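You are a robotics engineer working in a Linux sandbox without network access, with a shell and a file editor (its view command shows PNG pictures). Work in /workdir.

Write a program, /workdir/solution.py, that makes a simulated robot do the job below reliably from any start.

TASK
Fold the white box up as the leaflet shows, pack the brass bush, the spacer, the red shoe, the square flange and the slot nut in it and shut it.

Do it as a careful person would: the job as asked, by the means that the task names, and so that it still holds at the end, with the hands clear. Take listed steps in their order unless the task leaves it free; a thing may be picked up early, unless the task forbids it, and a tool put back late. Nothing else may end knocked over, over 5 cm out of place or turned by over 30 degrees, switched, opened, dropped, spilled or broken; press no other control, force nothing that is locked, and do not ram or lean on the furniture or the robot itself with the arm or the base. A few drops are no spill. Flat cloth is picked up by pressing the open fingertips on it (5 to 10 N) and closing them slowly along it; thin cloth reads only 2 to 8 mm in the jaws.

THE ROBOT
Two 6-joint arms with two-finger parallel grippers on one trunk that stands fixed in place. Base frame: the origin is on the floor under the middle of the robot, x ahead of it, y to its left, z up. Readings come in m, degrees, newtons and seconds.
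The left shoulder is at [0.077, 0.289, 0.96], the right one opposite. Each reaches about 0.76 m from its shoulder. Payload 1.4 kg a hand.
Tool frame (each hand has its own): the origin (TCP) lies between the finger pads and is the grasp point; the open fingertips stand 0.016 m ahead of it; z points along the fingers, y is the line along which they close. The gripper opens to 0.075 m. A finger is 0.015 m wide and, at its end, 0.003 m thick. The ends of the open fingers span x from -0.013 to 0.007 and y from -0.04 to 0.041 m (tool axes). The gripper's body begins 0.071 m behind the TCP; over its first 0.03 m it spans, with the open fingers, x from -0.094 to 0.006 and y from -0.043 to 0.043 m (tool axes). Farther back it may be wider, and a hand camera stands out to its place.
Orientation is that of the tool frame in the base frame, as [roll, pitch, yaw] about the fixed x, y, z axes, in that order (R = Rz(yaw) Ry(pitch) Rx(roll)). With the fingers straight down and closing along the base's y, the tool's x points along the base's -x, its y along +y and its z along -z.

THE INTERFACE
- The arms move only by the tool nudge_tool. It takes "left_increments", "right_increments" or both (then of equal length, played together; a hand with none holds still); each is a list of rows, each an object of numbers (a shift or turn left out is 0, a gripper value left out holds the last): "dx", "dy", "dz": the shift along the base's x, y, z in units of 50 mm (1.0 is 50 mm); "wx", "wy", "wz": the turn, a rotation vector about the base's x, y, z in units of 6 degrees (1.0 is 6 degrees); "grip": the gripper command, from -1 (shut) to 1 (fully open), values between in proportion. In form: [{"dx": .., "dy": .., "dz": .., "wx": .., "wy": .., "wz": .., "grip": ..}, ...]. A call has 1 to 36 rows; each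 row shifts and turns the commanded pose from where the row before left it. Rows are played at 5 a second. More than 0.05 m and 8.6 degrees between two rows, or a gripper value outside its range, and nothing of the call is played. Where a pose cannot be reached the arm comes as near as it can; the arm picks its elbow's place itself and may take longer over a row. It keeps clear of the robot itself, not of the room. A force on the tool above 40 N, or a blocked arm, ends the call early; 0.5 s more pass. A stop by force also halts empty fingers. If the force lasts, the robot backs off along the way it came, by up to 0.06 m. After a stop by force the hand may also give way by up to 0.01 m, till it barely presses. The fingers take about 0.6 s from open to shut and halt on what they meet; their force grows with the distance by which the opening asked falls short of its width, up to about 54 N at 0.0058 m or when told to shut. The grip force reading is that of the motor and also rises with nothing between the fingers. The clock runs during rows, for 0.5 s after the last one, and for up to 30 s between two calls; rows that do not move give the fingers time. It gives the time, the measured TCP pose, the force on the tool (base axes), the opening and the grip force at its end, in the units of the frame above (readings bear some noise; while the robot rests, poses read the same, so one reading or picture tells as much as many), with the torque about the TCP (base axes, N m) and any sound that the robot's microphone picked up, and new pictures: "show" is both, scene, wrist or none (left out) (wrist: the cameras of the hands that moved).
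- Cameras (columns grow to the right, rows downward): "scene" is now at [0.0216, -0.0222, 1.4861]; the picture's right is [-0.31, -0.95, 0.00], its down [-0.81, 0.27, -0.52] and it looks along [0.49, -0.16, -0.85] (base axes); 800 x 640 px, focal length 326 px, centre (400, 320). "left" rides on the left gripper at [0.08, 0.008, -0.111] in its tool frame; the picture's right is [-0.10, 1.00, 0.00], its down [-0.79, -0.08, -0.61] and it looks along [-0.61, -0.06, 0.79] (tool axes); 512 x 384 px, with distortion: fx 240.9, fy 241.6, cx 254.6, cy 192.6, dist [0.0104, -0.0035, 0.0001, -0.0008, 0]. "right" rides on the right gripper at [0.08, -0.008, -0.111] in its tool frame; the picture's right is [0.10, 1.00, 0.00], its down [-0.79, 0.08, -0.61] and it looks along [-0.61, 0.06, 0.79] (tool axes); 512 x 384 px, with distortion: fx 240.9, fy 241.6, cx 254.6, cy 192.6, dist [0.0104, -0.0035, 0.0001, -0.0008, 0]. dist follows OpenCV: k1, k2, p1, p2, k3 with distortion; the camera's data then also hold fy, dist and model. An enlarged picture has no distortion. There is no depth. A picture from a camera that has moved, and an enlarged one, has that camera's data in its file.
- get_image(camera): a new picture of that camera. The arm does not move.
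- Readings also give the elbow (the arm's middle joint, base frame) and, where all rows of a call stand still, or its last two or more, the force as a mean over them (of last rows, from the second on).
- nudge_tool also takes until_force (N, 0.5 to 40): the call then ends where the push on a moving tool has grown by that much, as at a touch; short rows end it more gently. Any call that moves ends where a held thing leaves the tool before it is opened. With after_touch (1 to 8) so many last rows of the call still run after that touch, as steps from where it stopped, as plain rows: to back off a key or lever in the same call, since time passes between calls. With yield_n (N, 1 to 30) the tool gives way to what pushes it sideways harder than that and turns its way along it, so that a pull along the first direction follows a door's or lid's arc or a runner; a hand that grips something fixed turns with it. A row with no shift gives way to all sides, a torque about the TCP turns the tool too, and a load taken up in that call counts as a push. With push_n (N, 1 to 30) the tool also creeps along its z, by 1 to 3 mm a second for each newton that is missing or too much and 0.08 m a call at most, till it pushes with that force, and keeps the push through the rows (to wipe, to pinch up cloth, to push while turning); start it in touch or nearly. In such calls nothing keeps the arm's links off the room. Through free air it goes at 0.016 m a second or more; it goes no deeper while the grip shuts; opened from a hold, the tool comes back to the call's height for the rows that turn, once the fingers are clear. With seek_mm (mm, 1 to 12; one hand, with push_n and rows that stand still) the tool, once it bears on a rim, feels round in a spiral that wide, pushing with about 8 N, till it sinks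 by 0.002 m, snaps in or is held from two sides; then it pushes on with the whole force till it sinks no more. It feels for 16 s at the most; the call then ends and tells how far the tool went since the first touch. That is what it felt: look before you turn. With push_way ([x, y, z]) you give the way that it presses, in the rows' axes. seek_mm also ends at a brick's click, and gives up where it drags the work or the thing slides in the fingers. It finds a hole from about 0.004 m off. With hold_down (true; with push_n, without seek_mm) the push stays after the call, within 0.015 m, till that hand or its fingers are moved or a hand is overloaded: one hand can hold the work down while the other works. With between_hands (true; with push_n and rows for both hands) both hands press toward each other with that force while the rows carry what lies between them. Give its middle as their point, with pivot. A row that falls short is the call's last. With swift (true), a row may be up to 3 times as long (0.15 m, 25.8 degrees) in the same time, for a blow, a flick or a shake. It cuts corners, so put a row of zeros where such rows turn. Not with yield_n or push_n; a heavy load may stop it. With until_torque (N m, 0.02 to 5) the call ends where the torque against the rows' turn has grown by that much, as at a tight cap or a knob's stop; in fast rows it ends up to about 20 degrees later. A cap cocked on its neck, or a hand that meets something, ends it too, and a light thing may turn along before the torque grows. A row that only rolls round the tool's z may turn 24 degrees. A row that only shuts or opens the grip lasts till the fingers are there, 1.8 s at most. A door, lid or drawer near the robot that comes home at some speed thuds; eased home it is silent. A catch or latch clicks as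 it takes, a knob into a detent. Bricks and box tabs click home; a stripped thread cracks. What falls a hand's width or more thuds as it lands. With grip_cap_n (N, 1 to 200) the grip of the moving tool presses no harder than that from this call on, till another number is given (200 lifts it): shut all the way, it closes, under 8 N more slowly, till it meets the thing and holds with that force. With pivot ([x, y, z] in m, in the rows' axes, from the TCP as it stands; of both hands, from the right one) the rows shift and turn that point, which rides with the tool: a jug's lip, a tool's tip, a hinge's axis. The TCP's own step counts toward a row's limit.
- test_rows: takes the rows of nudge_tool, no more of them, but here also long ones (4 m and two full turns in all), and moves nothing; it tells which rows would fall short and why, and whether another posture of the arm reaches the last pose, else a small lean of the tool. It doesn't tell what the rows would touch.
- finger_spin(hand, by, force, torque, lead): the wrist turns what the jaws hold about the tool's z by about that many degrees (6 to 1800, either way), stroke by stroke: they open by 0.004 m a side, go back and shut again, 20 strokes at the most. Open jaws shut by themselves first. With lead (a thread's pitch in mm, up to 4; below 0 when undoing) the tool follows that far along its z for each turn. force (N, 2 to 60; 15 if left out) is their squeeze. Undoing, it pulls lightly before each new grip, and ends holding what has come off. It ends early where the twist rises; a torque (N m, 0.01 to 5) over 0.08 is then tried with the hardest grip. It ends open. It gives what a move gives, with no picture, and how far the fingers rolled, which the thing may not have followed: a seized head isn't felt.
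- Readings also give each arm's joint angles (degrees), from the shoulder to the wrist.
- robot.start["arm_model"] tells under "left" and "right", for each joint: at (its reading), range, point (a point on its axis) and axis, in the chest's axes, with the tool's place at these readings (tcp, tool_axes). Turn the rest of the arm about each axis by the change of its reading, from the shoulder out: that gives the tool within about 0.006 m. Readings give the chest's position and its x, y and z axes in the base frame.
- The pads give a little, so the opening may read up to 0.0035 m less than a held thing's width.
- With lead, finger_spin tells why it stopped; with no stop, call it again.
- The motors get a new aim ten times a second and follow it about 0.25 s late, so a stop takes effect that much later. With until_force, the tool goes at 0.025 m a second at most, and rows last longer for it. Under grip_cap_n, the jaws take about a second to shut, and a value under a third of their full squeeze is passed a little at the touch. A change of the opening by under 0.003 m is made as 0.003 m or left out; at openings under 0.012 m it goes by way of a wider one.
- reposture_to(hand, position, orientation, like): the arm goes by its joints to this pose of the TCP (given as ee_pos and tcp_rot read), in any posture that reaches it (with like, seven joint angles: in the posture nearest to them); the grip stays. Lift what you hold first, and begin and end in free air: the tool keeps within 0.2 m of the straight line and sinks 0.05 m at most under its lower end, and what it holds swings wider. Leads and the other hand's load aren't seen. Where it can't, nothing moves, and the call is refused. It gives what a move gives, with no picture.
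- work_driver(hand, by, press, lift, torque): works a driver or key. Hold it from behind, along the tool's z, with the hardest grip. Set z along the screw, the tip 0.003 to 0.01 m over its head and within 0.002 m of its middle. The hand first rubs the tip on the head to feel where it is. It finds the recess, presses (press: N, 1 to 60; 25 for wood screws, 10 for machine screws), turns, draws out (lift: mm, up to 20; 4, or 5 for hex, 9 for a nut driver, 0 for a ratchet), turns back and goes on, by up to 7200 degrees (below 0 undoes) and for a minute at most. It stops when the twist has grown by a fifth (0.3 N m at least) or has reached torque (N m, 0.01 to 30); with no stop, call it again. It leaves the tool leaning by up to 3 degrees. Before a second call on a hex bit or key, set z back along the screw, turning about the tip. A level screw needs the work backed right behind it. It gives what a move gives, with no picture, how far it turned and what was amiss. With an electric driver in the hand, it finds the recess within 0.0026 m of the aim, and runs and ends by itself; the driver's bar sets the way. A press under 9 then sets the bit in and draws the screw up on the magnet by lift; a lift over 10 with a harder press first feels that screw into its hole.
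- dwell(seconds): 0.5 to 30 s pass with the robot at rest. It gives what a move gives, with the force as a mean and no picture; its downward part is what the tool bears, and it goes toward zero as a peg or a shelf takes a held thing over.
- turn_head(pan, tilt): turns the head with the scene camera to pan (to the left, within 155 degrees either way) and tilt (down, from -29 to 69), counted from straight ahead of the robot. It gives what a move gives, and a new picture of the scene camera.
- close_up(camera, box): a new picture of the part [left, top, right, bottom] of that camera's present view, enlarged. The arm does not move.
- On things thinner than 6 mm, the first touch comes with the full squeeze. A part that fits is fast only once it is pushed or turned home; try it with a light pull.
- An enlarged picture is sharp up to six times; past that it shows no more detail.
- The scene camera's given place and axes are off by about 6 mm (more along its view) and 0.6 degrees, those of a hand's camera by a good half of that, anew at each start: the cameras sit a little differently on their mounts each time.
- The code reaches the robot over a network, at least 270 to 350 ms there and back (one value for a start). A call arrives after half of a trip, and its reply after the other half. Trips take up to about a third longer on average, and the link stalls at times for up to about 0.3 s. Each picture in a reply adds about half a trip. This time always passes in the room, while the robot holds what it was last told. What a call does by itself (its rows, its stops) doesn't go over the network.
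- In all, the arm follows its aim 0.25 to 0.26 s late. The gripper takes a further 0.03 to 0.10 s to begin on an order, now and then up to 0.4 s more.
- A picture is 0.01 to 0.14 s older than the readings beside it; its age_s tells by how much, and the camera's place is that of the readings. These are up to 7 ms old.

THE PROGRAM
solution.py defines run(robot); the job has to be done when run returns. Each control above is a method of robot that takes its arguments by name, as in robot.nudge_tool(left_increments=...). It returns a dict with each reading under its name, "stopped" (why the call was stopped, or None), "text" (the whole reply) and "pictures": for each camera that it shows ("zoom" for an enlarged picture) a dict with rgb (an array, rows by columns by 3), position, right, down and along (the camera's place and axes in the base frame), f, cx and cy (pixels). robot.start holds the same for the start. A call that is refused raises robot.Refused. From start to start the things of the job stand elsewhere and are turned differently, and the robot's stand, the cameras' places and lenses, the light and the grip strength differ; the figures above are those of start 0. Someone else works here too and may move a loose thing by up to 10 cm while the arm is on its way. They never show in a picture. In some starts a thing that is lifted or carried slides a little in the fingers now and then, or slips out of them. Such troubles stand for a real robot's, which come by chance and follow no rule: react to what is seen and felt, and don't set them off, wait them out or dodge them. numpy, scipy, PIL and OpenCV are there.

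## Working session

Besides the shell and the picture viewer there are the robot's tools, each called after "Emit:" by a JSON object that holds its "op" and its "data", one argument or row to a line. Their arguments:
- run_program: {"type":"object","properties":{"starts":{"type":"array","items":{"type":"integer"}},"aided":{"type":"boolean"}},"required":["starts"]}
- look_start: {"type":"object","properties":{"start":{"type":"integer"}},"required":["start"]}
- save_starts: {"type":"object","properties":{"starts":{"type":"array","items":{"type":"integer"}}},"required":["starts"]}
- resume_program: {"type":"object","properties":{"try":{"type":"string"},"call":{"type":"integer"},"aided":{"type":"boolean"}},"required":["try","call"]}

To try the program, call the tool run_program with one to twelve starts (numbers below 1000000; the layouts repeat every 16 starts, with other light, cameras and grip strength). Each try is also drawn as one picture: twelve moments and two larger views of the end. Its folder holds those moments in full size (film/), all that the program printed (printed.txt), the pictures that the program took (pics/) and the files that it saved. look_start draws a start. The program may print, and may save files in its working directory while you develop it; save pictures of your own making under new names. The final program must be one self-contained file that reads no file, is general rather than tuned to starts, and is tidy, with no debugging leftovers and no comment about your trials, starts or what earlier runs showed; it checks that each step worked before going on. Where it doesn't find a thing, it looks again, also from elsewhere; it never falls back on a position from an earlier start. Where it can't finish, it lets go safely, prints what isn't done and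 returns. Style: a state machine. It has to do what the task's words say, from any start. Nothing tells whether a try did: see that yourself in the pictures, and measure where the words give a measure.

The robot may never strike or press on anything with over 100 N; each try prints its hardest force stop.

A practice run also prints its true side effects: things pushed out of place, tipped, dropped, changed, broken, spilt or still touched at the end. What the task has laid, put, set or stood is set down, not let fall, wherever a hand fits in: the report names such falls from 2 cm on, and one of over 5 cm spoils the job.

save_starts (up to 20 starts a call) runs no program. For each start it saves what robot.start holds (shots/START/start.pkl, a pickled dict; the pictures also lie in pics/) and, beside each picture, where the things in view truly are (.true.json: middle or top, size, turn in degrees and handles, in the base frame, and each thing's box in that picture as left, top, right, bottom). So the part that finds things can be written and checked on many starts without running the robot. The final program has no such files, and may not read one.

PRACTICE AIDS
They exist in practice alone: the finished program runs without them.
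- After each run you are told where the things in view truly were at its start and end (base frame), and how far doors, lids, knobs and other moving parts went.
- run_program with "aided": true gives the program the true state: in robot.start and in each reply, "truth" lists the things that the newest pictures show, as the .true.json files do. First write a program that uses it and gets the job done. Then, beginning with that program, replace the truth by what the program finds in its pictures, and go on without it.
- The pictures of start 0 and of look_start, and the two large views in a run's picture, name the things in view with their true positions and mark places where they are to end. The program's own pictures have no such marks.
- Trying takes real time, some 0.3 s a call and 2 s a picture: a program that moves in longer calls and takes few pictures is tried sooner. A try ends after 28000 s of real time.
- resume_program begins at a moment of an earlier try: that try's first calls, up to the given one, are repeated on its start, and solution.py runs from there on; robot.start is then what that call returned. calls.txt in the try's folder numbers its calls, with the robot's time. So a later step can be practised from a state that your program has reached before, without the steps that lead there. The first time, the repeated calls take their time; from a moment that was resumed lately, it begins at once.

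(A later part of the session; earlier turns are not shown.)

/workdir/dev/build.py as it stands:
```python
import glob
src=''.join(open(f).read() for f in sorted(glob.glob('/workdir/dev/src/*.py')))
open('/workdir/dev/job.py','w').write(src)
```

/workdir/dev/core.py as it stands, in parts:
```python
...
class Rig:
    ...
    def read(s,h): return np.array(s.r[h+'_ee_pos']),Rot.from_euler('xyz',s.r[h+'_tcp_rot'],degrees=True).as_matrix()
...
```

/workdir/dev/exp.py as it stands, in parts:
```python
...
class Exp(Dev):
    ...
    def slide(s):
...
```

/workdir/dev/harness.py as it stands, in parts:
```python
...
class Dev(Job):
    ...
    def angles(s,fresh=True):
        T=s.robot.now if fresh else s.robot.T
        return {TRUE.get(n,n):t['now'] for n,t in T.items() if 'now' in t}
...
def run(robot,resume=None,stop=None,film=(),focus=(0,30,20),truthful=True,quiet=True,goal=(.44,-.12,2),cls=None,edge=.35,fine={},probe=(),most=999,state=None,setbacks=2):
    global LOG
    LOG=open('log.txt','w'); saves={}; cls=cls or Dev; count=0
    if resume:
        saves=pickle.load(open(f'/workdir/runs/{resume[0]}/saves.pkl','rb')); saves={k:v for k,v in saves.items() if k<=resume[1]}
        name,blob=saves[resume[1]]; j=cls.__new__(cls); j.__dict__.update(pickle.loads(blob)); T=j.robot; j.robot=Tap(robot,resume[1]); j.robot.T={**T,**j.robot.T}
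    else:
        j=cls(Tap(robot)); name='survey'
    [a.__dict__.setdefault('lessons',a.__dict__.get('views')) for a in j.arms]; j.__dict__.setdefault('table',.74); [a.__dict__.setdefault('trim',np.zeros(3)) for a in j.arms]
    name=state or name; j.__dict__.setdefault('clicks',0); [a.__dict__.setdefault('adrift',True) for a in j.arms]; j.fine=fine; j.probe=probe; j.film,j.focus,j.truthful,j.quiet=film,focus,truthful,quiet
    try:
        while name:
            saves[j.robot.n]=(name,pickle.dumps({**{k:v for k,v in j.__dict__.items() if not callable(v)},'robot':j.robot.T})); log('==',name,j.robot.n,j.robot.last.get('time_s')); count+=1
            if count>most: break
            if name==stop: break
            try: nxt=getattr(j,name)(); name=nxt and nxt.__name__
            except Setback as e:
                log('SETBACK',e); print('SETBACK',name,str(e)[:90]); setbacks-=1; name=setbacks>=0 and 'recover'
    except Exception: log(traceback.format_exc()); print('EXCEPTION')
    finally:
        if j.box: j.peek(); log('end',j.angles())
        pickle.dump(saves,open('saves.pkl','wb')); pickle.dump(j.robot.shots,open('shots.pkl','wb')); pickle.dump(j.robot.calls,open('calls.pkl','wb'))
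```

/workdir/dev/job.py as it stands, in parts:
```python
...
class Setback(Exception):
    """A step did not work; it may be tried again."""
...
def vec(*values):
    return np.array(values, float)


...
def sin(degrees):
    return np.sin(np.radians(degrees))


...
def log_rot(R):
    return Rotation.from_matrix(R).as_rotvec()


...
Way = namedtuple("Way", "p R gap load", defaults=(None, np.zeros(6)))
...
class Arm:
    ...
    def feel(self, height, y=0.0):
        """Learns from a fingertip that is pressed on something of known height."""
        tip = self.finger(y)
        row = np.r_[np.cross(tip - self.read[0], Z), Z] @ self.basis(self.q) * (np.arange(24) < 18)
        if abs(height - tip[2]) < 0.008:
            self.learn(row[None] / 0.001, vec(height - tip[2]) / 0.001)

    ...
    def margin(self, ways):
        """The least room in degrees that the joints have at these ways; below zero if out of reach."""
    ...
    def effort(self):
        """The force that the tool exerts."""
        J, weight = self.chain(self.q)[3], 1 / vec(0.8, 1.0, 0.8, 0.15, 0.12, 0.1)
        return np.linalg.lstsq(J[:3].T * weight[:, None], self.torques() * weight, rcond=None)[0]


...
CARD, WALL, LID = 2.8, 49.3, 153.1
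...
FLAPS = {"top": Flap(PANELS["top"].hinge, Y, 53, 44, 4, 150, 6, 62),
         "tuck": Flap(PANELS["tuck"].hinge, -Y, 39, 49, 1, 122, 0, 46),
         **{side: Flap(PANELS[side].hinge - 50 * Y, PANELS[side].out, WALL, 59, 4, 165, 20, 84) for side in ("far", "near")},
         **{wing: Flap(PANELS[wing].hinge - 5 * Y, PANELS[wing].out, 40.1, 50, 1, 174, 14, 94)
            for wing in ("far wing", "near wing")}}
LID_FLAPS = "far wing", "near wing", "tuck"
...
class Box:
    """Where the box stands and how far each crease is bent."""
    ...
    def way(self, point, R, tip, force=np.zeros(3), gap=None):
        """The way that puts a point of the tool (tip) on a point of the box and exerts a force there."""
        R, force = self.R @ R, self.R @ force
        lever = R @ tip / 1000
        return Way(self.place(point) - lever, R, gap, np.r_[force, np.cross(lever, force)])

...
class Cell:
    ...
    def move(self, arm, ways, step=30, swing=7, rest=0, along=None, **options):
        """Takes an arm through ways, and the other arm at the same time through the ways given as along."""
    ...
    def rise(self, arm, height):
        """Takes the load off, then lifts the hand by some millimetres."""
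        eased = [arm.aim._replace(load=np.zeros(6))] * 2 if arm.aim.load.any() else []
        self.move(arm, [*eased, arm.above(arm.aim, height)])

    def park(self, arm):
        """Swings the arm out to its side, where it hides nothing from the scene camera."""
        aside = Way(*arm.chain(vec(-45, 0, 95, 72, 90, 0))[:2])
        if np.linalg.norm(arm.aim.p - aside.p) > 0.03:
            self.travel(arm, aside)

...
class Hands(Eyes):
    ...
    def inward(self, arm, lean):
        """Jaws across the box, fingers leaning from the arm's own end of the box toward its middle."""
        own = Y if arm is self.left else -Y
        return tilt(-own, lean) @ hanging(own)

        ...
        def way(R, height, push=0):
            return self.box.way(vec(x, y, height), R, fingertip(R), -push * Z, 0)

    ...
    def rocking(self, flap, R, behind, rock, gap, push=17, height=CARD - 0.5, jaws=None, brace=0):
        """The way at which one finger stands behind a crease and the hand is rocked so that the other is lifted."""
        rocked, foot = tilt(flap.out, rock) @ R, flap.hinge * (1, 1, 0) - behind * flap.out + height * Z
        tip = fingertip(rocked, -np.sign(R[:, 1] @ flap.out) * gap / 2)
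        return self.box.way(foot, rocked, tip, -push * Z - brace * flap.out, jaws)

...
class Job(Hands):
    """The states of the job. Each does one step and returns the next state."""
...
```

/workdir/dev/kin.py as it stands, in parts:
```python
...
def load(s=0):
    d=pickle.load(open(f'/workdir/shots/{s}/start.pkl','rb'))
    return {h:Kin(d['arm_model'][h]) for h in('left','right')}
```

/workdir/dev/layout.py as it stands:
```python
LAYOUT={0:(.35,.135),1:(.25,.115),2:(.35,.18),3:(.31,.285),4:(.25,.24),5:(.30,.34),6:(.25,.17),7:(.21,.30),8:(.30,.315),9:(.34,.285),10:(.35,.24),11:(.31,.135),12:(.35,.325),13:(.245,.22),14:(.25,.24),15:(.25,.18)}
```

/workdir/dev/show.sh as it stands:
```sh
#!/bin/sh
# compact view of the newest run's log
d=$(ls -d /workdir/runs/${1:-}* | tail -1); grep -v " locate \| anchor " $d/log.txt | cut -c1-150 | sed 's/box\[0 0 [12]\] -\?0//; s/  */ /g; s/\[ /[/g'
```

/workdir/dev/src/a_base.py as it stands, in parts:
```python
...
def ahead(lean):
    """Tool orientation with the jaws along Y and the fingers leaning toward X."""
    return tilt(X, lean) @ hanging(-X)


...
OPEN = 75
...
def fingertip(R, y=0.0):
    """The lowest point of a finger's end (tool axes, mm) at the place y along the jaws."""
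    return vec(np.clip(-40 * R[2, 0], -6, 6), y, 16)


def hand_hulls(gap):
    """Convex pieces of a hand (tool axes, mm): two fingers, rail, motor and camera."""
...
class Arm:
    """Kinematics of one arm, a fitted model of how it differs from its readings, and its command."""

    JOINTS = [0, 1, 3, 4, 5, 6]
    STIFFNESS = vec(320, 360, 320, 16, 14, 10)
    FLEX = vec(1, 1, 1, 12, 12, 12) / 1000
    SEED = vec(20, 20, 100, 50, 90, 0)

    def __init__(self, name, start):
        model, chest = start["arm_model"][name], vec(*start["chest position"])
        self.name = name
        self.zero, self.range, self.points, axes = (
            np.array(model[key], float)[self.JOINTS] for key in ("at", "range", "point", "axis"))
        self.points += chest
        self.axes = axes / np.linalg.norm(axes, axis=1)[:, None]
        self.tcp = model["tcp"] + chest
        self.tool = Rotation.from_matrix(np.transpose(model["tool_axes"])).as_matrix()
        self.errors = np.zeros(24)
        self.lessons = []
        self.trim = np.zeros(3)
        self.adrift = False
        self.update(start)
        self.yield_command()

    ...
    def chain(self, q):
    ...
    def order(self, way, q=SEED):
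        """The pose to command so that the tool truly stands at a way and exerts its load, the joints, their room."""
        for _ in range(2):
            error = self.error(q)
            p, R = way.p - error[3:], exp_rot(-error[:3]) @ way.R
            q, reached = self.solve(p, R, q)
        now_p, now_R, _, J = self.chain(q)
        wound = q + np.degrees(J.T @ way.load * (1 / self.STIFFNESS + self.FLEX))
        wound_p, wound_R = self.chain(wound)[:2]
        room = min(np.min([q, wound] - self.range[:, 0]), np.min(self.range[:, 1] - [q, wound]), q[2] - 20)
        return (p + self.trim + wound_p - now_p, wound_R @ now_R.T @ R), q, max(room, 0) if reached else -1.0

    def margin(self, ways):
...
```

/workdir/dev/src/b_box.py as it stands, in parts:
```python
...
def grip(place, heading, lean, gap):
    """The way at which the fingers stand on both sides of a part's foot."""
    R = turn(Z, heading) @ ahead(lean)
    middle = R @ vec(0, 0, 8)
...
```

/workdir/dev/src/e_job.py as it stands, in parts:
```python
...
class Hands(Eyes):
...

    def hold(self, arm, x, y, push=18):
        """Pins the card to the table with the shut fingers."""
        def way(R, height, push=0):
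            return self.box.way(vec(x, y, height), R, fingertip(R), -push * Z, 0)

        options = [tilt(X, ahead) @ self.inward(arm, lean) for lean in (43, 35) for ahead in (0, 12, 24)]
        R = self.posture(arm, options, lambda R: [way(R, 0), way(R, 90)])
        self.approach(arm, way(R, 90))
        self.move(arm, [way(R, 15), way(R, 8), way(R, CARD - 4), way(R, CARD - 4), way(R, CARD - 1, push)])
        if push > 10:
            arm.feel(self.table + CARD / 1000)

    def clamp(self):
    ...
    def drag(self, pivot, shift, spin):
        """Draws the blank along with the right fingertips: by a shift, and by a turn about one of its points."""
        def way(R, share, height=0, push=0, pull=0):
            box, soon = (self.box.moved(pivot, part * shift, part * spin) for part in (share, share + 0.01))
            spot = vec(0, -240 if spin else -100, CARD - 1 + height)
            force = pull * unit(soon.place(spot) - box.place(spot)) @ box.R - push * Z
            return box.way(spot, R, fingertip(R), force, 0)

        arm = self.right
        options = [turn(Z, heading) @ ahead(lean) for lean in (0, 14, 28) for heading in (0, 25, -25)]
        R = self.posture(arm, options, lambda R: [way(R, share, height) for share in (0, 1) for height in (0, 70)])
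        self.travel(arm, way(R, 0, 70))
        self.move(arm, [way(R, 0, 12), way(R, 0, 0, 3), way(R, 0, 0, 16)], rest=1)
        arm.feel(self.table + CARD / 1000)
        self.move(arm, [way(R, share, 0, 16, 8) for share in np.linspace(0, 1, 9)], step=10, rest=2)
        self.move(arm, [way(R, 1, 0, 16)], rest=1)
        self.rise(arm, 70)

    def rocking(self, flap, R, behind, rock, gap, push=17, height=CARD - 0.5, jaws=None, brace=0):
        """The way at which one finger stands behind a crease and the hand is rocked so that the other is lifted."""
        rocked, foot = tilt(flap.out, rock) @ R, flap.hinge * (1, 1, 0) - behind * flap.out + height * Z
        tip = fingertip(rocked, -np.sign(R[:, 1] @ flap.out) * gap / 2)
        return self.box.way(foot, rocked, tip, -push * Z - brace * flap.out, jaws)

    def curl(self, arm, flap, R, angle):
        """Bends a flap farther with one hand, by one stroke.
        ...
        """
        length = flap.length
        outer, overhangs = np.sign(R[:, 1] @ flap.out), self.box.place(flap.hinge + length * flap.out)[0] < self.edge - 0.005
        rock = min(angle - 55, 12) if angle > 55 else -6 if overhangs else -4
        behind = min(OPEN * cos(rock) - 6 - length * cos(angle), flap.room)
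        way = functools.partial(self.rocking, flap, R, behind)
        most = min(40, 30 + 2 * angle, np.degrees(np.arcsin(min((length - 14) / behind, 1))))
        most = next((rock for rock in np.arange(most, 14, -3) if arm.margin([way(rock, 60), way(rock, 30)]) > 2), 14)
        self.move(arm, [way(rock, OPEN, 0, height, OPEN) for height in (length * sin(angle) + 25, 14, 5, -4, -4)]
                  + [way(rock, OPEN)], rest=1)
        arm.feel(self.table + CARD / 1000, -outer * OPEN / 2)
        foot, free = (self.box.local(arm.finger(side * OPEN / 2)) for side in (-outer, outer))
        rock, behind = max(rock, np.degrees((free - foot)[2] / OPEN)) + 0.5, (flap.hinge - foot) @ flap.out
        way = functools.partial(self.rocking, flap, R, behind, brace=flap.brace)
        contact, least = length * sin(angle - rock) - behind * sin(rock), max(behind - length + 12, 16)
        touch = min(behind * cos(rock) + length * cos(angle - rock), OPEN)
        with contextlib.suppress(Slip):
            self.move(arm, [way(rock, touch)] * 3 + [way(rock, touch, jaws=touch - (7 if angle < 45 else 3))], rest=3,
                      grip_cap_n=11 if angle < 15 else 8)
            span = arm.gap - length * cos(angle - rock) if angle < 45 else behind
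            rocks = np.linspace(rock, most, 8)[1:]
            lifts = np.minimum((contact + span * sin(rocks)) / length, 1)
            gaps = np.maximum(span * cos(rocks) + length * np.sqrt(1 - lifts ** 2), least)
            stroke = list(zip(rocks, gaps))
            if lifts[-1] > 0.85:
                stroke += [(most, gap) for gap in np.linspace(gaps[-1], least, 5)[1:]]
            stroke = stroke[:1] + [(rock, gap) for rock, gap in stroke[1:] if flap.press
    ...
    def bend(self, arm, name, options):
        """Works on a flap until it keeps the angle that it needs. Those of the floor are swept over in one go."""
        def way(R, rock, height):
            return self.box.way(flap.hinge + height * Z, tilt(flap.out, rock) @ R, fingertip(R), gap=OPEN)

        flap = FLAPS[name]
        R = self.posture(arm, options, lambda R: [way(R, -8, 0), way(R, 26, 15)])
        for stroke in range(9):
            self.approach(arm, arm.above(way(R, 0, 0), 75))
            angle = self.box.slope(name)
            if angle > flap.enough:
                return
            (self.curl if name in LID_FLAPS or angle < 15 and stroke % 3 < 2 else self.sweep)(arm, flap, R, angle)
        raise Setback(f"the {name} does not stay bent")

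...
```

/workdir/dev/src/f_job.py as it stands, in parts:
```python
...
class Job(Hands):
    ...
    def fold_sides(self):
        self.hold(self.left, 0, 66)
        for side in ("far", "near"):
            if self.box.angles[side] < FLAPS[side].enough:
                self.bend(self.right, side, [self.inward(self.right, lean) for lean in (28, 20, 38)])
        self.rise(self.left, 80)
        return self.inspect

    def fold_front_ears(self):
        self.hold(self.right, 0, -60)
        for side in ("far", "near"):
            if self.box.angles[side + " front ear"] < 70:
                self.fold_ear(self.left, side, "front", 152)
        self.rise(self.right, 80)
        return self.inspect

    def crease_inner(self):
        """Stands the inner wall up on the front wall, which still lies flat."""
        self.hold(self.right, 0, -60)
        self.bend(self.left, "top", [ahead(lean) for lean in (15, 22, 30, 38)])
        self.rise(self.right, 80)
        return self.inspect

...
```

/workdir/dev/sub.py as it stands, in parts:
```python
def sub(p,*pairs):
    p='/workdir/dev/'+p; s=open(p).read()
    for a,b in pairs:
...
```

```bash
cd /workdir; cat > dev/rows.py <<'E'
import pickle,sys,re
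c=pickle.load(open(f'/workdir/runs/{sys.argv[1]}/calls.pkl','rb')); off=int(sys.argv[2])
for i in map(int,sys.argv[3:]):
    k,a,t=c[i-1-off]
    print(i,k,{x:v for x,v in a.items() if 'incre' not in x})
    for key in a:
        if 'incre' in key:
            print(' ',key,' | '.join(' '.join(f"{v*(50 if x[0]=='d' else 6 if x[0]=='w' else 1):.1f}" for x,v in r.items()) for r in a[key]))
    print('  '+'; '.join(l for l in t.split('\n') if not re.match('chest|head|.*elbow|.*allow|.*torque',l))[:700])
E
python3 dev/rows.py 094_start8 0 209 210 211 138;  dev/show.sh 094_start6 | sed 's/KEYS.*//' | grep -v " hand " | cut -c1-200| tail -32
```

```text
209 nudge_tool {}
  right_increments 20.3 0.3 -6.7 0.5 0.8 4.3 -1.0 | 20.4 0.6 -7.1 0.6 0.8 4.3 -1.0 | 20.5 4.0 -9.5 0.5 0.9 4.3 -1.0 | 20.5 4.1 -9.5 0.5 0.9 4.3 -1.0 | 19.9 7.6 -11.8 0.4 0.9 4.3 -1.0 | 19.9 7.7 -11.8 0.5 0.9 4.3 -1.0 | 18.4 11.1 -13.9 0.4 0.9 4.3 -1.0 | 18.4 11.2 -13.9 0.4 0.9 4.3 -1.0 | 16.2 14.3 -15.9 0.4 0.9 4.3 -1.0 | 16.2 14.4 -15.9 0.4 0.9 4.3 -1.0 | 13.2 17.1 -17.6 0.3 0.9 4.3 -1.0 | 13.1 17.2 -17.6 0.3 0.9 4.3 -1.0 | 9.4 19.2 -19.1 0.3 0.9 4.3 -1.0 | 9.4 19.3 -19.1 0.3 0.9 4.3 -1.0
  time_s: 480.5; left_ee_pos: [0.4136, -0.0504, 0.7616]; left_tcp_rot: [179.2, 43.3, 102.9]; left_ft_force: [0.2, -0.9, 3.2]; left_finger_gap: 0.0; left_grip_force: 41.8; left_joint angles: [39.1, 44.4, 0.0, 103.9, -5.4, 65.8, -29.4]; right_ee_pos: [0.4952, -0.3438, 0.8337]; right_tcp_rot: [179.2, -4.5, -160.4]; right_ft_force: [-6.9, 0.9, 0.1]; right_finger_gap: 0.0; right_grip_force: 39.9; right_joint angles: [-3.1, 58.6, 0.0, 51.6, 74.3, 91.0, -22.7]; stops so far: 1, the hardest at 40 N
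210 nudge_tool {}
  right_increments 0.6 0.1 -29.5 -0.0 0.0 -0.0 -1.0 | 0.1 0.0 -29.1 -0.0 -0.0 -0.0 -1.0 | 1.5 0.8 -15.3 0.3 -0.4 -0.0 -1.0 | 2.1 1.1 -4.7 0.4 -0.5 -0.0 -1.0 | 2.0 1.1 -4.6 0.4 -0.5 -0.0 -1.0 | 2.0 1.1 -4.6 0.4 -0.5 -0.0 -1.0 | 0.0 0.0 0.0 0.0 0.0 0.0 -1.0
  time_s: 482.7; left_ee_pos: [0.4136, -0.0503, 0.7615]; left_tcp_rot: [179.2, 43.3, 102.9]; left_ft_force: [0.6, 0.5, 2.3]; left_finger_gap: 0.0; left_grip_force: 42.2; left_joint angles: [39.1, 44.4, 0.0, 103.9, -5.4, 65.8, -29.4]; right_ee_pos: [0.5, -0.3427, 0.7565]; right_tcp_rot: [179.3, -3.4, -160.4]; right_ft_force: [-1.7, 0.1, 18.5]; right_finger_gap: 0.0; right_grip_force: 39.6; right_joint angles: [-3.1, 64.2, 0.0, 58.3, 61.0, 90.7, -22.7]; stops so far: 1, the hardest at 40 N
211 nudge_tool {}
  right_increments -19.5 -2.9 1.9 -0.8 4.6 -0.2 -1.0 | -19.0 -3.0 4.0 -0.8 4.6 -0.1 -1.0 | -8.3 -1.6 0.4 -0.2 0.0 -1.6 -1.0 | -8.3 -1.3 0.4 -0.2 0.0 -1.6 -1.0 | -8.4 -1.1 0.5 -0.2 0.0 -1.6 -1.0 | -8.4 -0.9 0.5 -0.2 0.0 -1.6 -1.0 | -8.4 -0.7 0.5 -0.2 -0.0 -1.6 -1.0 | -8.4 -0.5 0.5 -0.2 -0.0 -1.6 -1.0 | -8.5 -0.2 0.5 -0.2 -0.0 -1.6 -1.0 | -8.5 -0.0 0.5 -0.2 -0.0 -1.6 -1.0 | 0.0 0.0 0.0 0.0 0.0 0.0 -1.0 | 0.0 0.0 0.0 0.0 0.0 0.0 -1.0
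  time_s: 484.9; left_ee_pos: [0.4139, -0.0516, 0.7628]; left_tcp_rot: [179.2, 43.7, 102.8]; left_ft_force: [0.2, -0.8, 0.2]; left_finger_gap: 0.0; left_grip_force: 41.4; left_joint angles: [39.1, 44.4, 0.0, 103.9, -5.6, 65.4, -29.4]; right_ee_pos: [0.4845, -0.3489, 0.7576]; right_tcp_rot: [-179.9, -0.2, -165.4]; right_ft_force: [-2.9, -0.5, 4.7]; right_finger_gap: 0.0003; right_grip_force: 1.1; right_joint angles: [-4.6, 56.7, 0.0, 72.2, 51.3, 90.1, -19.2]; stops so far: 2, the hardest at 40 N; stopped in row 8 (right hand): the force on the tool passed its limit at 40 N (the readings are from after the stop); the commanded pose is now the measured one
138 nudge_tool {}
  right_increments -0.3 0.2 -29.1 0.0 0.0 -0.0 -1.0 | -0.5 -0.0 -29.6 -0.0 -0.0 -0.0 -1.0 | 2.2 -0.8 -13.5 -0.2 -0.6 -0.0 -1.0 | 3.5 -1.1 -1.7 -0.4 -0.9 -0.0 -1.0 | 3.5 -1.1 -1.6 -0.4 -0.9 -0.0 -1.0 | 3.5 -1.1 -1.5 -0.4 -0.9 -0.1 -1.0 | 0.0 0.0 0.0 0.0 0.0 0.0 -1.0
  time_s: 316.9; left_ee_pos: [0.396, -0.0509, 0.7618]; left_tcp_rot: [177.6, 44.7, 55.3]; left_ft_force: [1.6, 0.0, 5.0]; left_finger_gap: 0.0; left_grip_force: 41.3; left_joint angles: [36.1, 56.8, 0.0, 75.3, 43.1, 45.5, -85.7]; right_ee_pos: [0.2443, -0.3129, 0.7595]; right_tcp_rot: [-177.4, -1.3, 152.9]; right_ft_force: [-1.8, -0.1, 3.1]; right_finger_gap: 0.0; right_grip_force: 40.1; right_joint angles: [-6.9, 17.6, 0.0, 143.9, 20.7, 92.0, 20.2]; stops so far: 1, the hardest at 40 N
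== make_room 50 114.4
route red shoe ('right', 21, 0, 9, 0) 0.8
53 transfer:1011 r [66 159 39] [44 202 39] g48.1/0 F [1 0 -3] ft1 
55 transfer:1011 r [68 160 8] [47 203 8] g48.1/0 F [0 0 0] ft1 
56 transfer:1012 r [63 169 6] [52 192 6] g25.4/60 F [0 0 1] ft4 box[0 1 2] 0 
57 transfer:1016 r [64 169 66] [53 192 66] g25.4/60 F [-1 -1 3] ft2 box[0 1 2] 0 
60 set_down:1024 r [-205 268 34] [-212 292 34] g25.4/60 F [0 0 1] ft3 box[0 1 2] 0 
== recover 60 136.8
64 set_down:1024 r [63 168 8] [52 191 8] g25.4/60 F [1 1 -3] ft5 box[0 1 2] 0 
65 set_down:1026 r [66 163 9] [51 195 9] g35.4/0 F [1 1 -4] ft1 box[0 1 2] 0 
67 let_go:1040 r [68 158 80] [46 203 80] g49.4/0 F [1 1 -4] ft4 box[0 1 2] 0 
== inspect 68 152.1
== make_room 71 157.2
route red shoe ('right', 21, 0, 9, 0) 1.4
74 transfer:1011 r [66 159 39] [45 203 39] g49.4/0 F [1 1 -5] ft3 
76 transfer:1011 r [67 159 9] [45 203 9] g49.4/0 F [1 0 -2] ft1 
77 transfer:1012 r [61 168 7] [50 191 7] g25.4/60 F [0 0 -1] ft4 
78 transfer:1016 r [60 169 65] [49 192 65] g25.4/60 F [0 -1 4] ft3 
81 set_down:1024 r [-203 268 34] [-211 292 34] g25.4/60 F [0 0 -1] ft2 
== recover 81 180.2
85 set_down:1024 r [63 168 9] [52 191 9] g25.4/59 F [1 1 -4] ft3 
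86 set_down:1026 r [50 195 7] [65 163 8] g35.4/0 F [0 0 -1] ft0 
88 let_go:1040 r [71 159 74] [49 203 74] g49.4/0 F [0 0 0] ft2 
== inspect 89 194.7
== make_room 92 199.8
route red shoe ('right', 21, 0, 9, 0) 1.2
95 transfer:1011 r [68 160 36] [46 205 37] g49.4/0 F [0 0 -2] ft1 
97 transfer:1011 r [68 160 10] [46 204 10] g49.4/0 F [1 1 -3] ft2 
98 transfer:1012 r [63 171 10] [52 193 10] g25.4/60 F [1 0 -3] ft3 
99 transfer:1016 r [51 189 65] [62 167 66] g25.4/60 F [-1 0 6] ft3 
102 set_down:1024 r [-203 268 32] [-211 292 32] g25.4/60 F [0 0 1] ft1 
end {'near front ear': -0.0, 'inner': -0.1, 'top': -0.1, 'front': 0.1}
```

```bash
cd /workdir; cat > solution.py <<'E'
import sys; sys.path.insert(0,'/workdir/dev'); import harness
from harness import *
def run(robot):
    j=Job(robot); j.table=.74
    for a in j.arms: j.park(a)
    for a in j.arms:
      for heading,lean in((0,21),(0,35),(-60,21),(60,21)):
        out=[]
        for y in(-.15,-.05,.05,.134,.2):
            ways=[grip(vec(.38,y,.85),heading,lean,40)]+[grip(vec(x,y,.74),heading,lean,40) for x in np.arange(.38,.2,-.01)]
            last=Way(*a.command); rows=[]
            for w in ways:
                d=np.r_[(w.p-last.p)/.05,np.degrees(log_rot(w.R@last.R.T))/6]; last=w
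                rows.append(dict(zip(("dx","dy","dz","wx","wy","wz"),map(float,d))))
            t=robot.test_rows(**{a.name+'_increments':rows})['text']
            open('texts.txt','a').write(f'{a.name} {heading} {lean} {y} {[round(a.margin([w])) for w in ways]}\n{t}\n')
E
```

```text
(no output)
```

Emit:
{"op": "run_program", "data": {
  "starts": [6],
  "aided": true
}}

```text
start 6: the program ran to its end; ended at 27 s after 42 calls; force stops 0; side effects: none; picture: runs/095_start6/film.png
truly, at the start (base frame, m): white box middle [0.412, -0.195, 0.742], turned 163.0 degrees; brass bush middle [0.505, 0.029, 0.75], turned -16.0 degrees; white box inside top [0.411, -0.196, 0.743], turned 163.0 degrees; spacer middle [0.567, 0.123, 0.748], turned 50.0 degrees; red shoe middle [0.521, -0.039, 0.752], turned 9.0 degrees; square flange middle [0.466, 0.123, 0.748], turned -84.0 degrees; slot nut middle [0.365, -0.013, 0.752], turned -46.0 degrees; black collet nut middle [0.339, 0.479, 0.752], turned 0.0 degrees; black collet nut middle [0.339, 0.394, 0.752], turned 0.0 degrees; black collet nut middle [0.339, 0.309, 0.752], turned 0.0 degrees; white box right side middle [0.305, -0.163, 0.742], turned to 0.0 degrees (shut 90.0, open 0.0); white box right front ear middle [0.336, -0.06, 0.742], turned to -0.0 degrees (shut 90.0, open 0.0); spring collet middle [0.459, 0.364, 0.762], turned 0.0 degrees; white box right back ear middle [0.275, -0.264, 0.741], turned to 0.0 degrees (shut 90.0, open 0.0); white box front wall middle [0.442, -0.093, 0.741], turned to -0.0 degrees (shut 90.0, open 0.0); spring collet middle [0.459, 0.309, 0.762], turned 0.0 degrees
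truly, at the end (base frame, m): white box middle [0.412, -0.195, 0.742], turned 163.0 degrees; brass bush middle [0.505, 0.029, 0.75], turned -16.0 degrees; white box inside top [0.411, -0.196, 0.743], turned 163.0 degrees; spacer middle [0.567, 0.123, 0.748], turned 50.0 degrees; red shoe middle [0.521, -0.039, 0.752], turned 9.0 degrees; square flange middle [0.466, 0.123, 0.748], turned -84.0 degrees; slot nut middle [0.365, -0.013, 0.752], turned -46.0 degrees; black collet nut middle [0.339, 0.479, 0.752], turned 0.0 degrees; white box lid flap middle [0.324, -0.486, 0.741], turned to 0.0 degrees (shut 90.0, open 0.0); black collet nut middle [0.339, 0.394, 0.752], turned 0.0 degrees; white box right lid wing middle [0.254, -0.367, 0.741], turned to 0.0 degrees (shut 90.0, open 0.0); white box lid middle [0.352, -0.393, 0.741], turned to 0.0 degrees (shut 90.0, open 0.0); black collet nut middle [0.339, 0.309, 0.752], turned 0.0 degrees; spring collet middle [0.459, 0.364, 0.762], turned 0.0 degrees; white box left lid wing middle [0.448, -0.425, 0.741], turned to 0.0 degrees (shut 90.0, open 0.0); yellow marker ring middle [0.339, 0.699, 0.747], turned 0.0 degrees
truly, parts that move: white box right side turns from 90 (shut) to 0 (open) degrees: 0 at the start, 0 to 0 on the way, 0 at the end; white box right front ear turns from 90 (shut) to 0 (open) degrees: -0 at the start, -0 to -0 on the way, -0 at the end; white box right back ear turns from 90 (shut) to 0 (open) degrees: 0 at the start, 0 to 0 on the way, 0 at the end; white box front wall turns from 90 (shut) to 0 (open) degrees: -0 at the start, -0 to -0 on the way, -0 at the end; white box wall top turns from 90 (shut) to 0 (open) degrees: -0 at the start, -0 to -0 on the way, -0 at the end; white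 box back wall turns from 90 (shut) to 0 (open) degrees: 0 at the start, 0 to 0 on the way, 0 at the end; white box lid flap turns from 90 (shut) to 0 (open) degrees: 0 at the start, 0 to 0 on the way, 0 at the end; white box right lid wing turns from 90 (shut) to 0 (open) degrees: 0 at the start, 0 to 0 on the way, 0 at the end
```

```bash
cd /workdir; head -c 1500 runs/095_start6/texts.txt; echo; python3 - <<'E'
import re
t=open('/workdir/runs/095_start6/texts.txt').read()
for b in re.split(r'\n(?=(?:left|right) -?\d+ \d+ )',t):
    h,*r=b.split('\n'); r=' '.join(r)
    m=[int(x) for x in re.search(r'\[(.*)\]',h)[1].split(',')]
    rows=re.findall(r'[Rr]ows? (\d+)',r)
    print(h.split('[')[0],'kin ok to',next((round(.39-.01*i,2) for i,x in enumerate(m) if x<=0),None),'| first',rows and round(.40-.01*int(rows[0]),2), re.sub(r'\s+',' ',r)[40:130])
E
```

```text
left 0 21 -0.15 [-1, 16, 21, 26, 29, 32, 35, 38, 40, 41, 41, 42, 42, 43, 43, 43, 43, 44, 44]
left hand would fall short: row 1, 2, 10, 11, 12, 13, 14, 15, 16, 17, 18, 19 (row 1: the arm can't take that pose from this posture; short by 0.019 m and 1.0 degrees; no clear posture reaches the last pose from here; it does with the tool turned by [0.0, 30.0, 0.0] degrees about the base axes)
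left 0 21 -0.05 [36, 55, 56, 57, 58, 58, 59, 59, 60, 60, 60, 59, 58, 57, 55, 54, 52, 51, 49]
left hand would fall short: row 10, 11, 12, 13, 14, 15, 16, 17, 18, 19 (row 10: the arm would meet the robot's body; short by 0.007 m and 0.0 degrees; no clear posture reaches the last pose from here; it does with the tool turned by [0.0, 30.0, 0.0] degrees about the base axes)
left 0 21 0.05 [48, 67, 65, 63, 61, 59, 57, 55, 53, 51, 50, 48, 47, 45, 44, 43, 42, 41, 40]
left hand would fall short: row 10, 11, 12, 13, 14, 15, 16, 17, 18, 19 (row 10: the arm would meet the robot's body; short by 0.008 m and 0.0 degrees; no clear posture reaches the last pose from here; it does with the tool turned by [0.0, 30.0, 0.0] degrees about the base axes)
left 0 21 0.134 [54, 53, 50, 48, 46, 44, 42, 40, 38, 36, 34, 32, 30, 29, 27, 26, 24, 23, 22]
left hand would fall short: row 10, 11, 12, 13, 14, 15, 16, 17, 18, 19 (row 10: the arm would meet the robot's body; short by 0.007 m and 0.0 degrees; no clear posture reaches the last pose from here; it does with the tool turned by [0.0, 30.0, 0.0] degrees about the base axe
left 0 21 -0.15  kin ok to 0.39 | first 0.39 , 11, 12, 13, 14, 15, 16, 17, 18, 19 (row 1: the arm can't take that pose from this postur
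left 0 21 -0.05  kin ok to None | first 0.3 12, 13, 14, 15, 16, 17, 18, 19 (row 10: the arm would meet the robot's body; short by 0.00
left 0 21 0.05  kin ok to None | first 0.3 12, 13, 14, 15, 16, 17, 18, 19 (row 10: the arm would meet the robot's body; short by 0.00
left 0 21 0.134  kin ok to None | first 0.3 12, 13, 14, 15, 16, 17, 18, 19 (row 10: the arm would meet the robot's body; short by 0.00
left 0 21 0.2  kin ok to None | first 0.3 12, 13, 14, 15, 16, 17, 18, 19 (row 10: the arm would meet the robot's body; short by 0.00
left 0 35 -0.15  kin ok to None | first 0.31 1, 12, 13, 14, 15, 16, 17, 18, 19 (row 9: the arm would meet the robot's body; short by 0.
left 0 35 -0.05  kin ok to None | first 0.32 , 11, 12, 13, 14, 15, 16, 17, 18, 19 (row 8: the arm would meet the robot's body; short by
left 0 35 0.05  kin ok to None | first 0.32 , 11, 12, 13, 14, 15, 16, 17, 18, 19 (row 8: the arm would meet the robot's body; short by
left 0 35 0.134  kin ok to None | first 0.31 1, 12, 13, 14, 15, 16, 17, 18, 19 (row 9: the arm would meet the robot's body; short by 0.
left 0 35 0.2  kin ok to 0.21 | first 0.31 1, 12, 13, 14, 15, 16, 17, 18, 19 (row 9: the arm would meet the robot's body; short by 0.
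left -60 21 -0.15  kin ok to None | first 0.23 19 (row 17: the arm would meet the robot's body; short by 0.006 m and 0.0 degrees; no clea
left -60 21 -0.05  kin ok to None | first 0.23 19 (row 17: the arm would meet the robot's body; short by 0.005 m and 0.0 degrees; no clea
left -60 21 0.05  kin ok to None | first 0.23 19 (row 17: the arm would meet the robot's body; short by 0.005 m and 0.0 degrees; no clea
left -60 21 0.134  kin ok to None | first 0.23 19 (row 17: the arm would meet the robot's body; short by 0.005 m and 0.0 degrees; no clea
left -60 21 0.2  kin ok to None | first 0.23 19 (row 17: the arm would meet the robot's body; short by 0.005 m and 0.0 degrees; no clea
left 60 21 -0.15  kin ok to 0.39 | first 0.39  4, 5, 6, 7, 8, 9, 10, 11, 12, 13, 14, 15, 16, 17, 18, 19 (row 1: joint 4 at its end (1 is
left 60 21 -0.05  kin ok to 0.32 | first 0.3 12, 13, 14, 15, 16, 17, 18, 19 (row 10: joint 6 at its end (1 is at the shoulder); short b
left 60 21 0.05  kin ok to 0.25 | first 0.25 17, 18, 19 (row 15: the arm would meet the robot's body; short by 0.004 m and 0.0 degrees;
left 60 21 0.134  kin ok to None | first 0.25 17, 18, 19 (row 15: the arm would meet the robot's body; short by 0.004 m and 0.0 degrees;
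left 60 21 0.2  kin ok to None | first 0.25 17, 18, 19 (row 15: the arm would meet the robot's body; short by 0.004 m and 0.0 degrees;
right 0 21 -0.15  kin ok to None | first 0.3  12, 13, 14, 15, 16, 17, 18, 19 (row 10: the arm would meet the robot's body; short by 0.0
right 0 21 -0.05  kin ok to None | first 0.3  12, 13, 14, 15, 16, 17, 18, 19 (row 10: the arm would meet the robot's body; short by 0.0
right 0 21 0.05  kin ok to None | first 0.3  12, 13, 14, 15, 16, 17, 18, 19 (row 10: the arm would meet the robot's body; short by 0.0
right 0 21 0.134  kin ok to None | first 0.3  12, 13, 14, 15, 16, 17, 18, 19 (row 10: the arm would meet the robot's body; short by 0.0
right 0 21 0.2  kin ok to 0.39 | first 0.39 , 4, 5, 6, 7, 8, 9, 10, 11, 12, 13, 14, 15, 16, 17, 18, 19 (row 1: joint 4 at its end (1 i
right 0 35 -0.15  kin ok to None | first 0.31 11, 12, 13, 14, 15, 16, 17, 18, 19 (row 9: the arm would meet the robot's body; short by 0
right 0 35 -0.05  kin ok to None | first 0.32 0, 11, 12, 13, 14, 15, 16, 17, 18, 19 (row 8: the arm would meet the robot's body; short b
right 0 35 0.05  kin ok to None | first 0.32 0, 11, 12, 13, 14, 15, 16, 17, 18, 19 (row 8: the arm would meet the robot's body; short b
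right 0 35 0.134  kin ok to None | first 0.31 11, 12, 13, 14, 15, 16, 17, 18, 19 (row 9: the arm would meet the robot's body; short by 0
right 0 35 0.2  kin ok to 0.39 | first 0.39 , 9, 10, 11, 12, 13, 14, 15, 16, 17, 18, 19 (row 1: the arm can't take that pose from this
right -60 21 -0.15  kin ok to None | first 0.25  17, 18, 19 (row 15: the arm would meet the robot's body; short by 0.004 m and 0.0 degrees
right -60 21 -0.05  kin ok to 0.25 | first 0.25  17, 18, 19 (row 15: the arm would meet the robot's body; short by 0.004 m and 0.0 degrees
right -60 21 0.05  kin ok to 0.32 | first 0.3  12, 13, 14, 15, 16, 17, 18, 19 (row 10: joint 6 at its end (1 is at the shoulder); short 
right -60 21 0.134  kin ok to 0.39 | first 0.39 , 4, 5, 6, 7, 8, 9, 10, 11, 12, 13, 14, 15, 16, 17, 18, 19 (row 1: joint 4 at its end (1 i
right -60 21 0.2  kin ok to 0.39 | first 0.39 , 4, 5, 6, 7, 8, 9, 10, 11, 12, 13, 14, 15, 16, 17, 18, 19 (row 1: joint 4 at its end (1 i
right 60 21 -0.15  kin ok to None | first 0.23  19 (row 17: the arm would meet the robot's body; short by 0.005 m and 0.0 degrees; no cle
right 60 21 -0.05  kin ok to None | first 0.23  19 (row 17: the arm would meet the robot's body; short by 0.005 m and 0.0 degrees; no cle
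right 60 21 0.05  kin ok to None | first 0.23  19 (row 17: the arm would meet the robot's body; short by 0.005 m and 0.0 degrees; no cle
right 60 21 0.134  kin ok to None | first 0.23  19 (row 17: the arm would meet the robot's body; short by 0.006 m and 0.0 degrees; no cle
right 60 21 0.2  kin ok to 0.39 | first 0.39 , 17, 18, 19 (row 1: the arm can't take that pose from this posture; short by 0.044 m and 
```

```bash
cd /workdir; cat dev/sub.py; python3 - <<'E'
exec(open('dev/sub.py').read())
sub('src/a_base.py',
('''    SEED = vec(20, 20, 100, 50, 90, 0)
''','''    SEED = vec(20, 20, 100, 50, 90, 0)
    BULK = np.vstack(hand_hulls(0)[2:]) / 1000
'''),
('''        self.adrift = False
''','''        self.vigour, self.adrift = 1.0, False
'''),
('''        wound = q + np.degrees(J.T @ way.load * (1 / self.STIFFNESS + self.FLEX))
''','''        wound = q + np.degrees(self.vigour * J.T @ way.load * (1 / self.STIFFNESS + self.FLEX))
'''),
('''        return (p + self.trim + wound_p - now_p, wound_R @ now_R.T @ R), q, max(room, 0) if reached else -1.0
''','''        bulk = wound_p + self.BULK @ wound_R.T
        off_trunk = 1000 * np.maximum(bulk[:, 0] - 0.16, np.abs(bulk[:, 1]) - 0.24).min()
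        room = max(min(room, off_trunk - 6), 0) if reached and off_trunk > 0 else -1.0
        return (p + self.trim + wound_p - now_p, wound_R @ now_R.T @ R), q, room

    def give(self, way, push):
        """The millimetres by which the arm yields to a downward push of a fingertip that does not slide."""
        J = self.chain(self.order(way)[1])[3][:3]
        return 1000 * self.vigour * push / np.linalg.inv(J * (1 / self.STIFFNESS + self.FLEX) @ J.T)[2, 2]
'''))
E
python3 - <<'E'
import sys; sys.path.insert(0,'/workdir/dev')
from harness import *
st=pickle.load(open('/workdir/shots/1/start.pkl','rb'))
j=Job.__new__(Job); j.left,j.right=Arm('left',st),Arm('right',st)
for x in(.338,.39,.41,.44):
    j.box=Box(x,-.14,2,.74); o=[]
    for n,arm,R in(('far',j.right,j.inward(j.right,28)),('near',j.right,j.inward(j.right,28)),('far wing',j.right,j.inward(j.right,0)),('near wing',j.right,j.inward(j.right,0)),('tuck',j.right,ahead(10)),('top',j.left,ahead(15))):
        w=j.rocking(FLAPS[n],R,20,-4,OPEN,0); o.append((n,round(arm.give(w,10),1),round(arm.margin([w]))))
    for arm,y in((j.left,66),(j.right,-60)):
        R=j.inward(arm,43); w=j.box.way(vec(0,y,0),R,fingertip(R)); o.append(('hold',round(arm.give(w,10),1),round(arm.margin([w]))))
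    print(x,o)
E
```

```text
def sub(p,*pairs):
    p='/workdir/dev/'+p; s=open(p).read()
    for a,b in pairs:
        assert s.count(a)==1,(p,a,s.count(a))
        s=s.replace(a,b)
    open(p,'w').write(s)
def cut(p,a,b,new):
    p='/workdir/dev/'+p; s=open(p).read(); i=s.index(a); j=s.index(b,i) if b else len(s)
    open(p,'w').write(s[:i]+new+s[j:])
0.338 [('far', np.float64(6.8), 37), ('near', np.float64(0.9), 13), ('far wing', np.float64(6.8), 24), ('near wing', np.float64(1.1), 15), ('tuck', np.float64(4.5), 57), ('top', np.float64(5.5), 42), ('hold', np.float64(4.8), 61), ('hold', np.float64(3.7), 29)]
0.39 [('far', np.float64(8.7), 36), ('near', np.float64(1.7), 25), ('far wing', np.float64(8.7), 24), ('near wing', np.float64(1.9), 21), ('tuck', np.float64(5.8), 59), ('top', np.float64(6.7), 61), ('hold', np.float64(6.3), 58), ('hold', np.float64(5.2), 28)]
0.41 [('far', np.float64(9.6), 35), ('near', np.float64(2.1), 30), ('far wing', np.float64(9.5), 25), ('near wing', np.float64(2.3), 21), ('tuck', np.float64(6.4), 57), ('top', np.float64(7.2), 59), ('hold', np.float64(6.9), 57), ('hold', np.float64(5.9), 28)]
0.44 [('far', np.float64(10.8), 26), ('near', np.float64(2.7), 38), ('far wing', np.float64(10.8), 24), ('near wing', np.float64(2.9), 22), ('tuck', np.float64(7.3), 52), ('top', np.float64(8.1), 55), ('hold', np.float64(8.0), 56), ('hold', np.float64(7.0), 28)]
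```

```bash
cd /workdir; cp dev/src/e_job.py dev/e_job_094.bak; cp dev/src/f_job.py dev/f_job_094.bak; python3 - <<'E'
exec(open('dev/sub.py').read())
sub('src/e_job.py',
('''    def hold(self, arm, x, y, push=18):''','''    def touch(self, arm, way, heights, y=0.0):
        """Lowers a fingertip through heights and on to the card, till the arm bears on it; learns the height there."""
        step = arm.give(way(CARD), 7)
        ways = [way(height) for height in heights]
        for depth in 1.6 * step - 1.5 + np.clip(step, 1.2, 3) * np.arange(6):
            self.move(arm, [*ways, way(CARD - depth)], rest=1)
            ways = []
            if arm.effort()[2] < -10 * arm.vigour:
                return arm.feel(self.table + CARD / 1000, y)
        raise Setback(f"the {arm.name} hand does not find the card")

    def hold(self, arm, x, y, push=17):'''),
('''        self.move(arm, [way(R, 15), way(R, 8), way(R, CARD - 4), way(R, CARD - 4), way(R, CARD - 1, push)])
        if push > 10:
            arm.feel(self.table + CARD / 1000)
''','''        self.touch(arm, functools.partial(way, R), (15, 8))
        self.move(arm, [way(R, CARD - 0.5, push)])
'''),
('''        def way(R, share, height=0, push=0, pull=0):''','''        def way(R, share, height=CARD - 0.3, push=0, pull=0):'''),
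('''-100, CARD - 1 + height)''','''-100, height)'''),
('''        self.move(arm, [way(R, 0, 12), way(R, 0, 0, 3), way(R, 0, 0, 16)], rest=1)
        arm.feel(self.table + CARD / 1000)
        self.move(arm, [way(R, share, 0, 16, 8) for share in np.linspace(0, 1, 9)], step=10, rest=2)
        self.move(arm, [way(R, 1, 0, 16)], rest=1)
''','''        self.touch(arm, functools.partial(way, R, 0), (15, 8))
        self.move(arm, [way(R, 0, push=15)] + [way(R, share, push=15, pull=8) for share in np.linspace(0, 1, 9)],
                  step=10, rest=2)
        self.move(arm, [way(R, 1, push=15)], rest=1)
'''),
('''push=17, height=CARD - 0.5, jaws''','''push=17, height=CARD - 0.3, jaws'''),
('''        self.move(arm, [way(rock, OPEN, 0, height, OPEN) for height in (length * sin(angle) + 25, 14, 5, -4, -4)]
                  + [way(rock, OPEN)], rest=1)
        arm.feel(self.table + CARD / 1000, -outer * OPEN / 2)
''','''        self.touch(arm, lambda height: way(rock, OPEN, 0, height, OPEN), (length * sin(angle) + 25, 14, 8), -outer * OPEN / 2)
        self.move(arm, [way(rock, OPEN)], rest=1)
'''),
('''grip_cap_n=11 if angle < 15 else 8)''','''grip_cap_n=11 if angle < 15 or flap.brace > 1 else 8)'''),
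('''            (self.curl if name in LID_FLAPS or angle < 15 and stroke % 3 < 2 else self.sweep)(arm, flap, R, angle)
''','''            self.curl(arm, flap, R, angle)
'''))
sub('src/f_job.py',
('''        self.hold(self.left, 0, 66)
        for side in ("far", "near"):
            if self.box.angles[side] < FLAPS[side].enough:
                self.bend(self.right, side, [self.inward(self.right, lean) for lean in (28, 20, 38)])
        self.rise(self.left, 80)
''','''        for side in ("far", "near"):
            if self.box.angles[side] < FLAPS[side].enough:
                self.bend(self.right, side, [self.inward(self.right, lean) for lean in (10, 20, 0, 28)])
'''),
('''        self.hold(self.right, 0, -60)
        self.bend(self.left, "top", [ahead(lean) for lean in (15, 22, 30, 38)])
        self.rise(self.right, 80)
''','''        self.bend(self.left, "top", [ahead(lean) for lean in (15, 22, 30, 38)])
'''))
sub('harness.py',("""[a.__dict__.setdefault('trim',np.zeros(3)) for a in j.arms]""","""[a.__dict__.setdefault('vigour',1.) for a in j.arms]"""))
E
cat > solution.py <<'E'
import sys; sys.path.insert(0,'/workdir/dev'); import harness
def run(robot): harness.run(robot,resume=('094_start1',125),stop='raise_front',most=8,setbacks=1)
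E
```

```text
(no output)
```

Emit:
{"op": "resume_program", "data": {
  "try": "094_start1",
  "call": 125,
  "aided": true
}}

```text
start 1: the program ran to its end; ended at 786 s after 216 calls; force stops 0; side effects: none; picture: runs/096_start1/film.png
truly, at the start (base frame, m): white box middle [0.419, -0.306, 0.741], turned 168.0 degrees; brass bush middle [0.586, -0.112, 0.75], turned -172.0 degrees; white box inside top [0.419, -0.308, 0.743], turned 168.0 degrees; spacer middle [0.608, 0.077, 0.748], turned -112.0 degrees; red shoe middle [0.462, 0.112, 0.749], turned -104.0 degrees; square flange middle [0.448, -0.062, 0.748], turned -89.0 degrees; slot nut middle [0.492, 0.02, 0.75], turned 65.0 degrees; white box right side middle [0.31, -0.283, 0.741], turned to 0.0 degrees (shut 90.0, open 0.0); white box right back ear middle [0.288, -0.386, 0.741], turned to 0.0 degrees (shut 90.0, open 0.0); white box back wall middle [0.397, -0.41, 0.741], turned to -0.0 degrees (shut 90.0, open 0.0); white box right front ear middle [0.333, -0.178, 0.741], turned to -0.0 degrees (shut 90.0, open 0.0); white box front wall middle [0.441, -0.202, 0.741], turned to -0.0 degrees (shut 90.0, open 0.0); black collet nut middle [0.339, 0.429, 0.752], turned 0.0 degrees; black collet nut middle [0.339, 0.344, 0.752], turned 0.0 degrees; white box wall top middle [0.447, -0.175, 0.741], turned to -0.0 degrees (shut 90.0, open 0.0); white box left side middle [0.528, -0.329, 0.741], turned to 0.0 degrees (shut 90.0, open 0.0)
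truly, at the end (base frame, m): white box middle [0.401, -0.138, 0.742], turned 174.0 degrees; brass bush middle [0.308, 0.102, 0.75], turned 144.0 degrees; white box inside top [0.401, -0.14, 0.743], turned 174.0 degrees; spacer middle [0.405, 0.103, 0.748], turned -115.0 degrees; red shoe middle [0.462, 0.112, 0.749], turned -104.0 degrees; square flange middle [0.525, 0.101, 0.748], turned -21.0 degrees; slot nut middle [0.361, 0.103, 0.75], turned 179.0 degrees; white box back wall middle [0.39, -0.244, 0.741], turned to 0.0 degrees (shut 90.0, open 0.0); white box right back ear middle [0.29, -0.232, 0.762], turned to -9.5 degrees (shut 90.0, open 0.0); white box left back ear middle [0.489, -0.254, 0.763], turned to -9.9 degrees (shut 90.0, open 0.0); white box lid middle [0.378, -0.344, 0.741], turned to -0.0 degrees (shut 90.0, open 0.0); white box right side middle [0.306, -0.128, 0.764], turned to 67.9 degrees (shut 90.0, open 0.0); white box left side middle [0.496, -0.149, 0.765], turned to 69.1 degrees (shut 90.0, open 0.0); white box right lid wing middle [0.278, -0.336, 0.742], turned to 0.4 degrees (shut 90.0, open 0.0); white box left lid wing middle [0.478, -0.359, 0.742], turned to 0.4 degrees (shut 90.0, open 0.0); white box lid flap middle [0.368, -0.44, 0.742], turned to 0.3 degrees (shut 90.0, open 0.0)
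truly, parts that move: white box right side turns from 90 (shut) to 0 (open) degrees: 0 at the start, 0 to 147.5 on the way, 67.9 at the end; white box right back ear turns from 90 (shut) to 0 (open) degrees: 0 at the start, -24.8 to 0.3 on the way, -9.5 at the end; white box back wall turns from 90 (shut) to 0 (open) degrees: -0 at the start, -0 to 1.7 on the way, 0 at the end; white box right front ear turns from 90 (shut) to 0 (open) degrees: -0 at the start, -24.7 to 20.5 on the way, 3.8 at the end; white box front wall turns from 90 (shut) to 0 (open) degrees: -0 at the start, -6.4 to 0.5 on the way, -0 at the end; white box wall top turns from 90 (shut) to 0 (open) degrees: -0 at the start, -0.1 to 11.6 on the way, 1.2 at the end; white box left side turns from 90 (shut) to 0 (open) degrees: 0 at the start, 0 to 149.3 on the way, 69.1 at the end; white box inner wall turns from 90 (shut) to 0 (open) degrees: 0 at the start, 0 to 66.8 on the way, 36.2 at the end
SETBACK crease_inner the top does not stay bent
```

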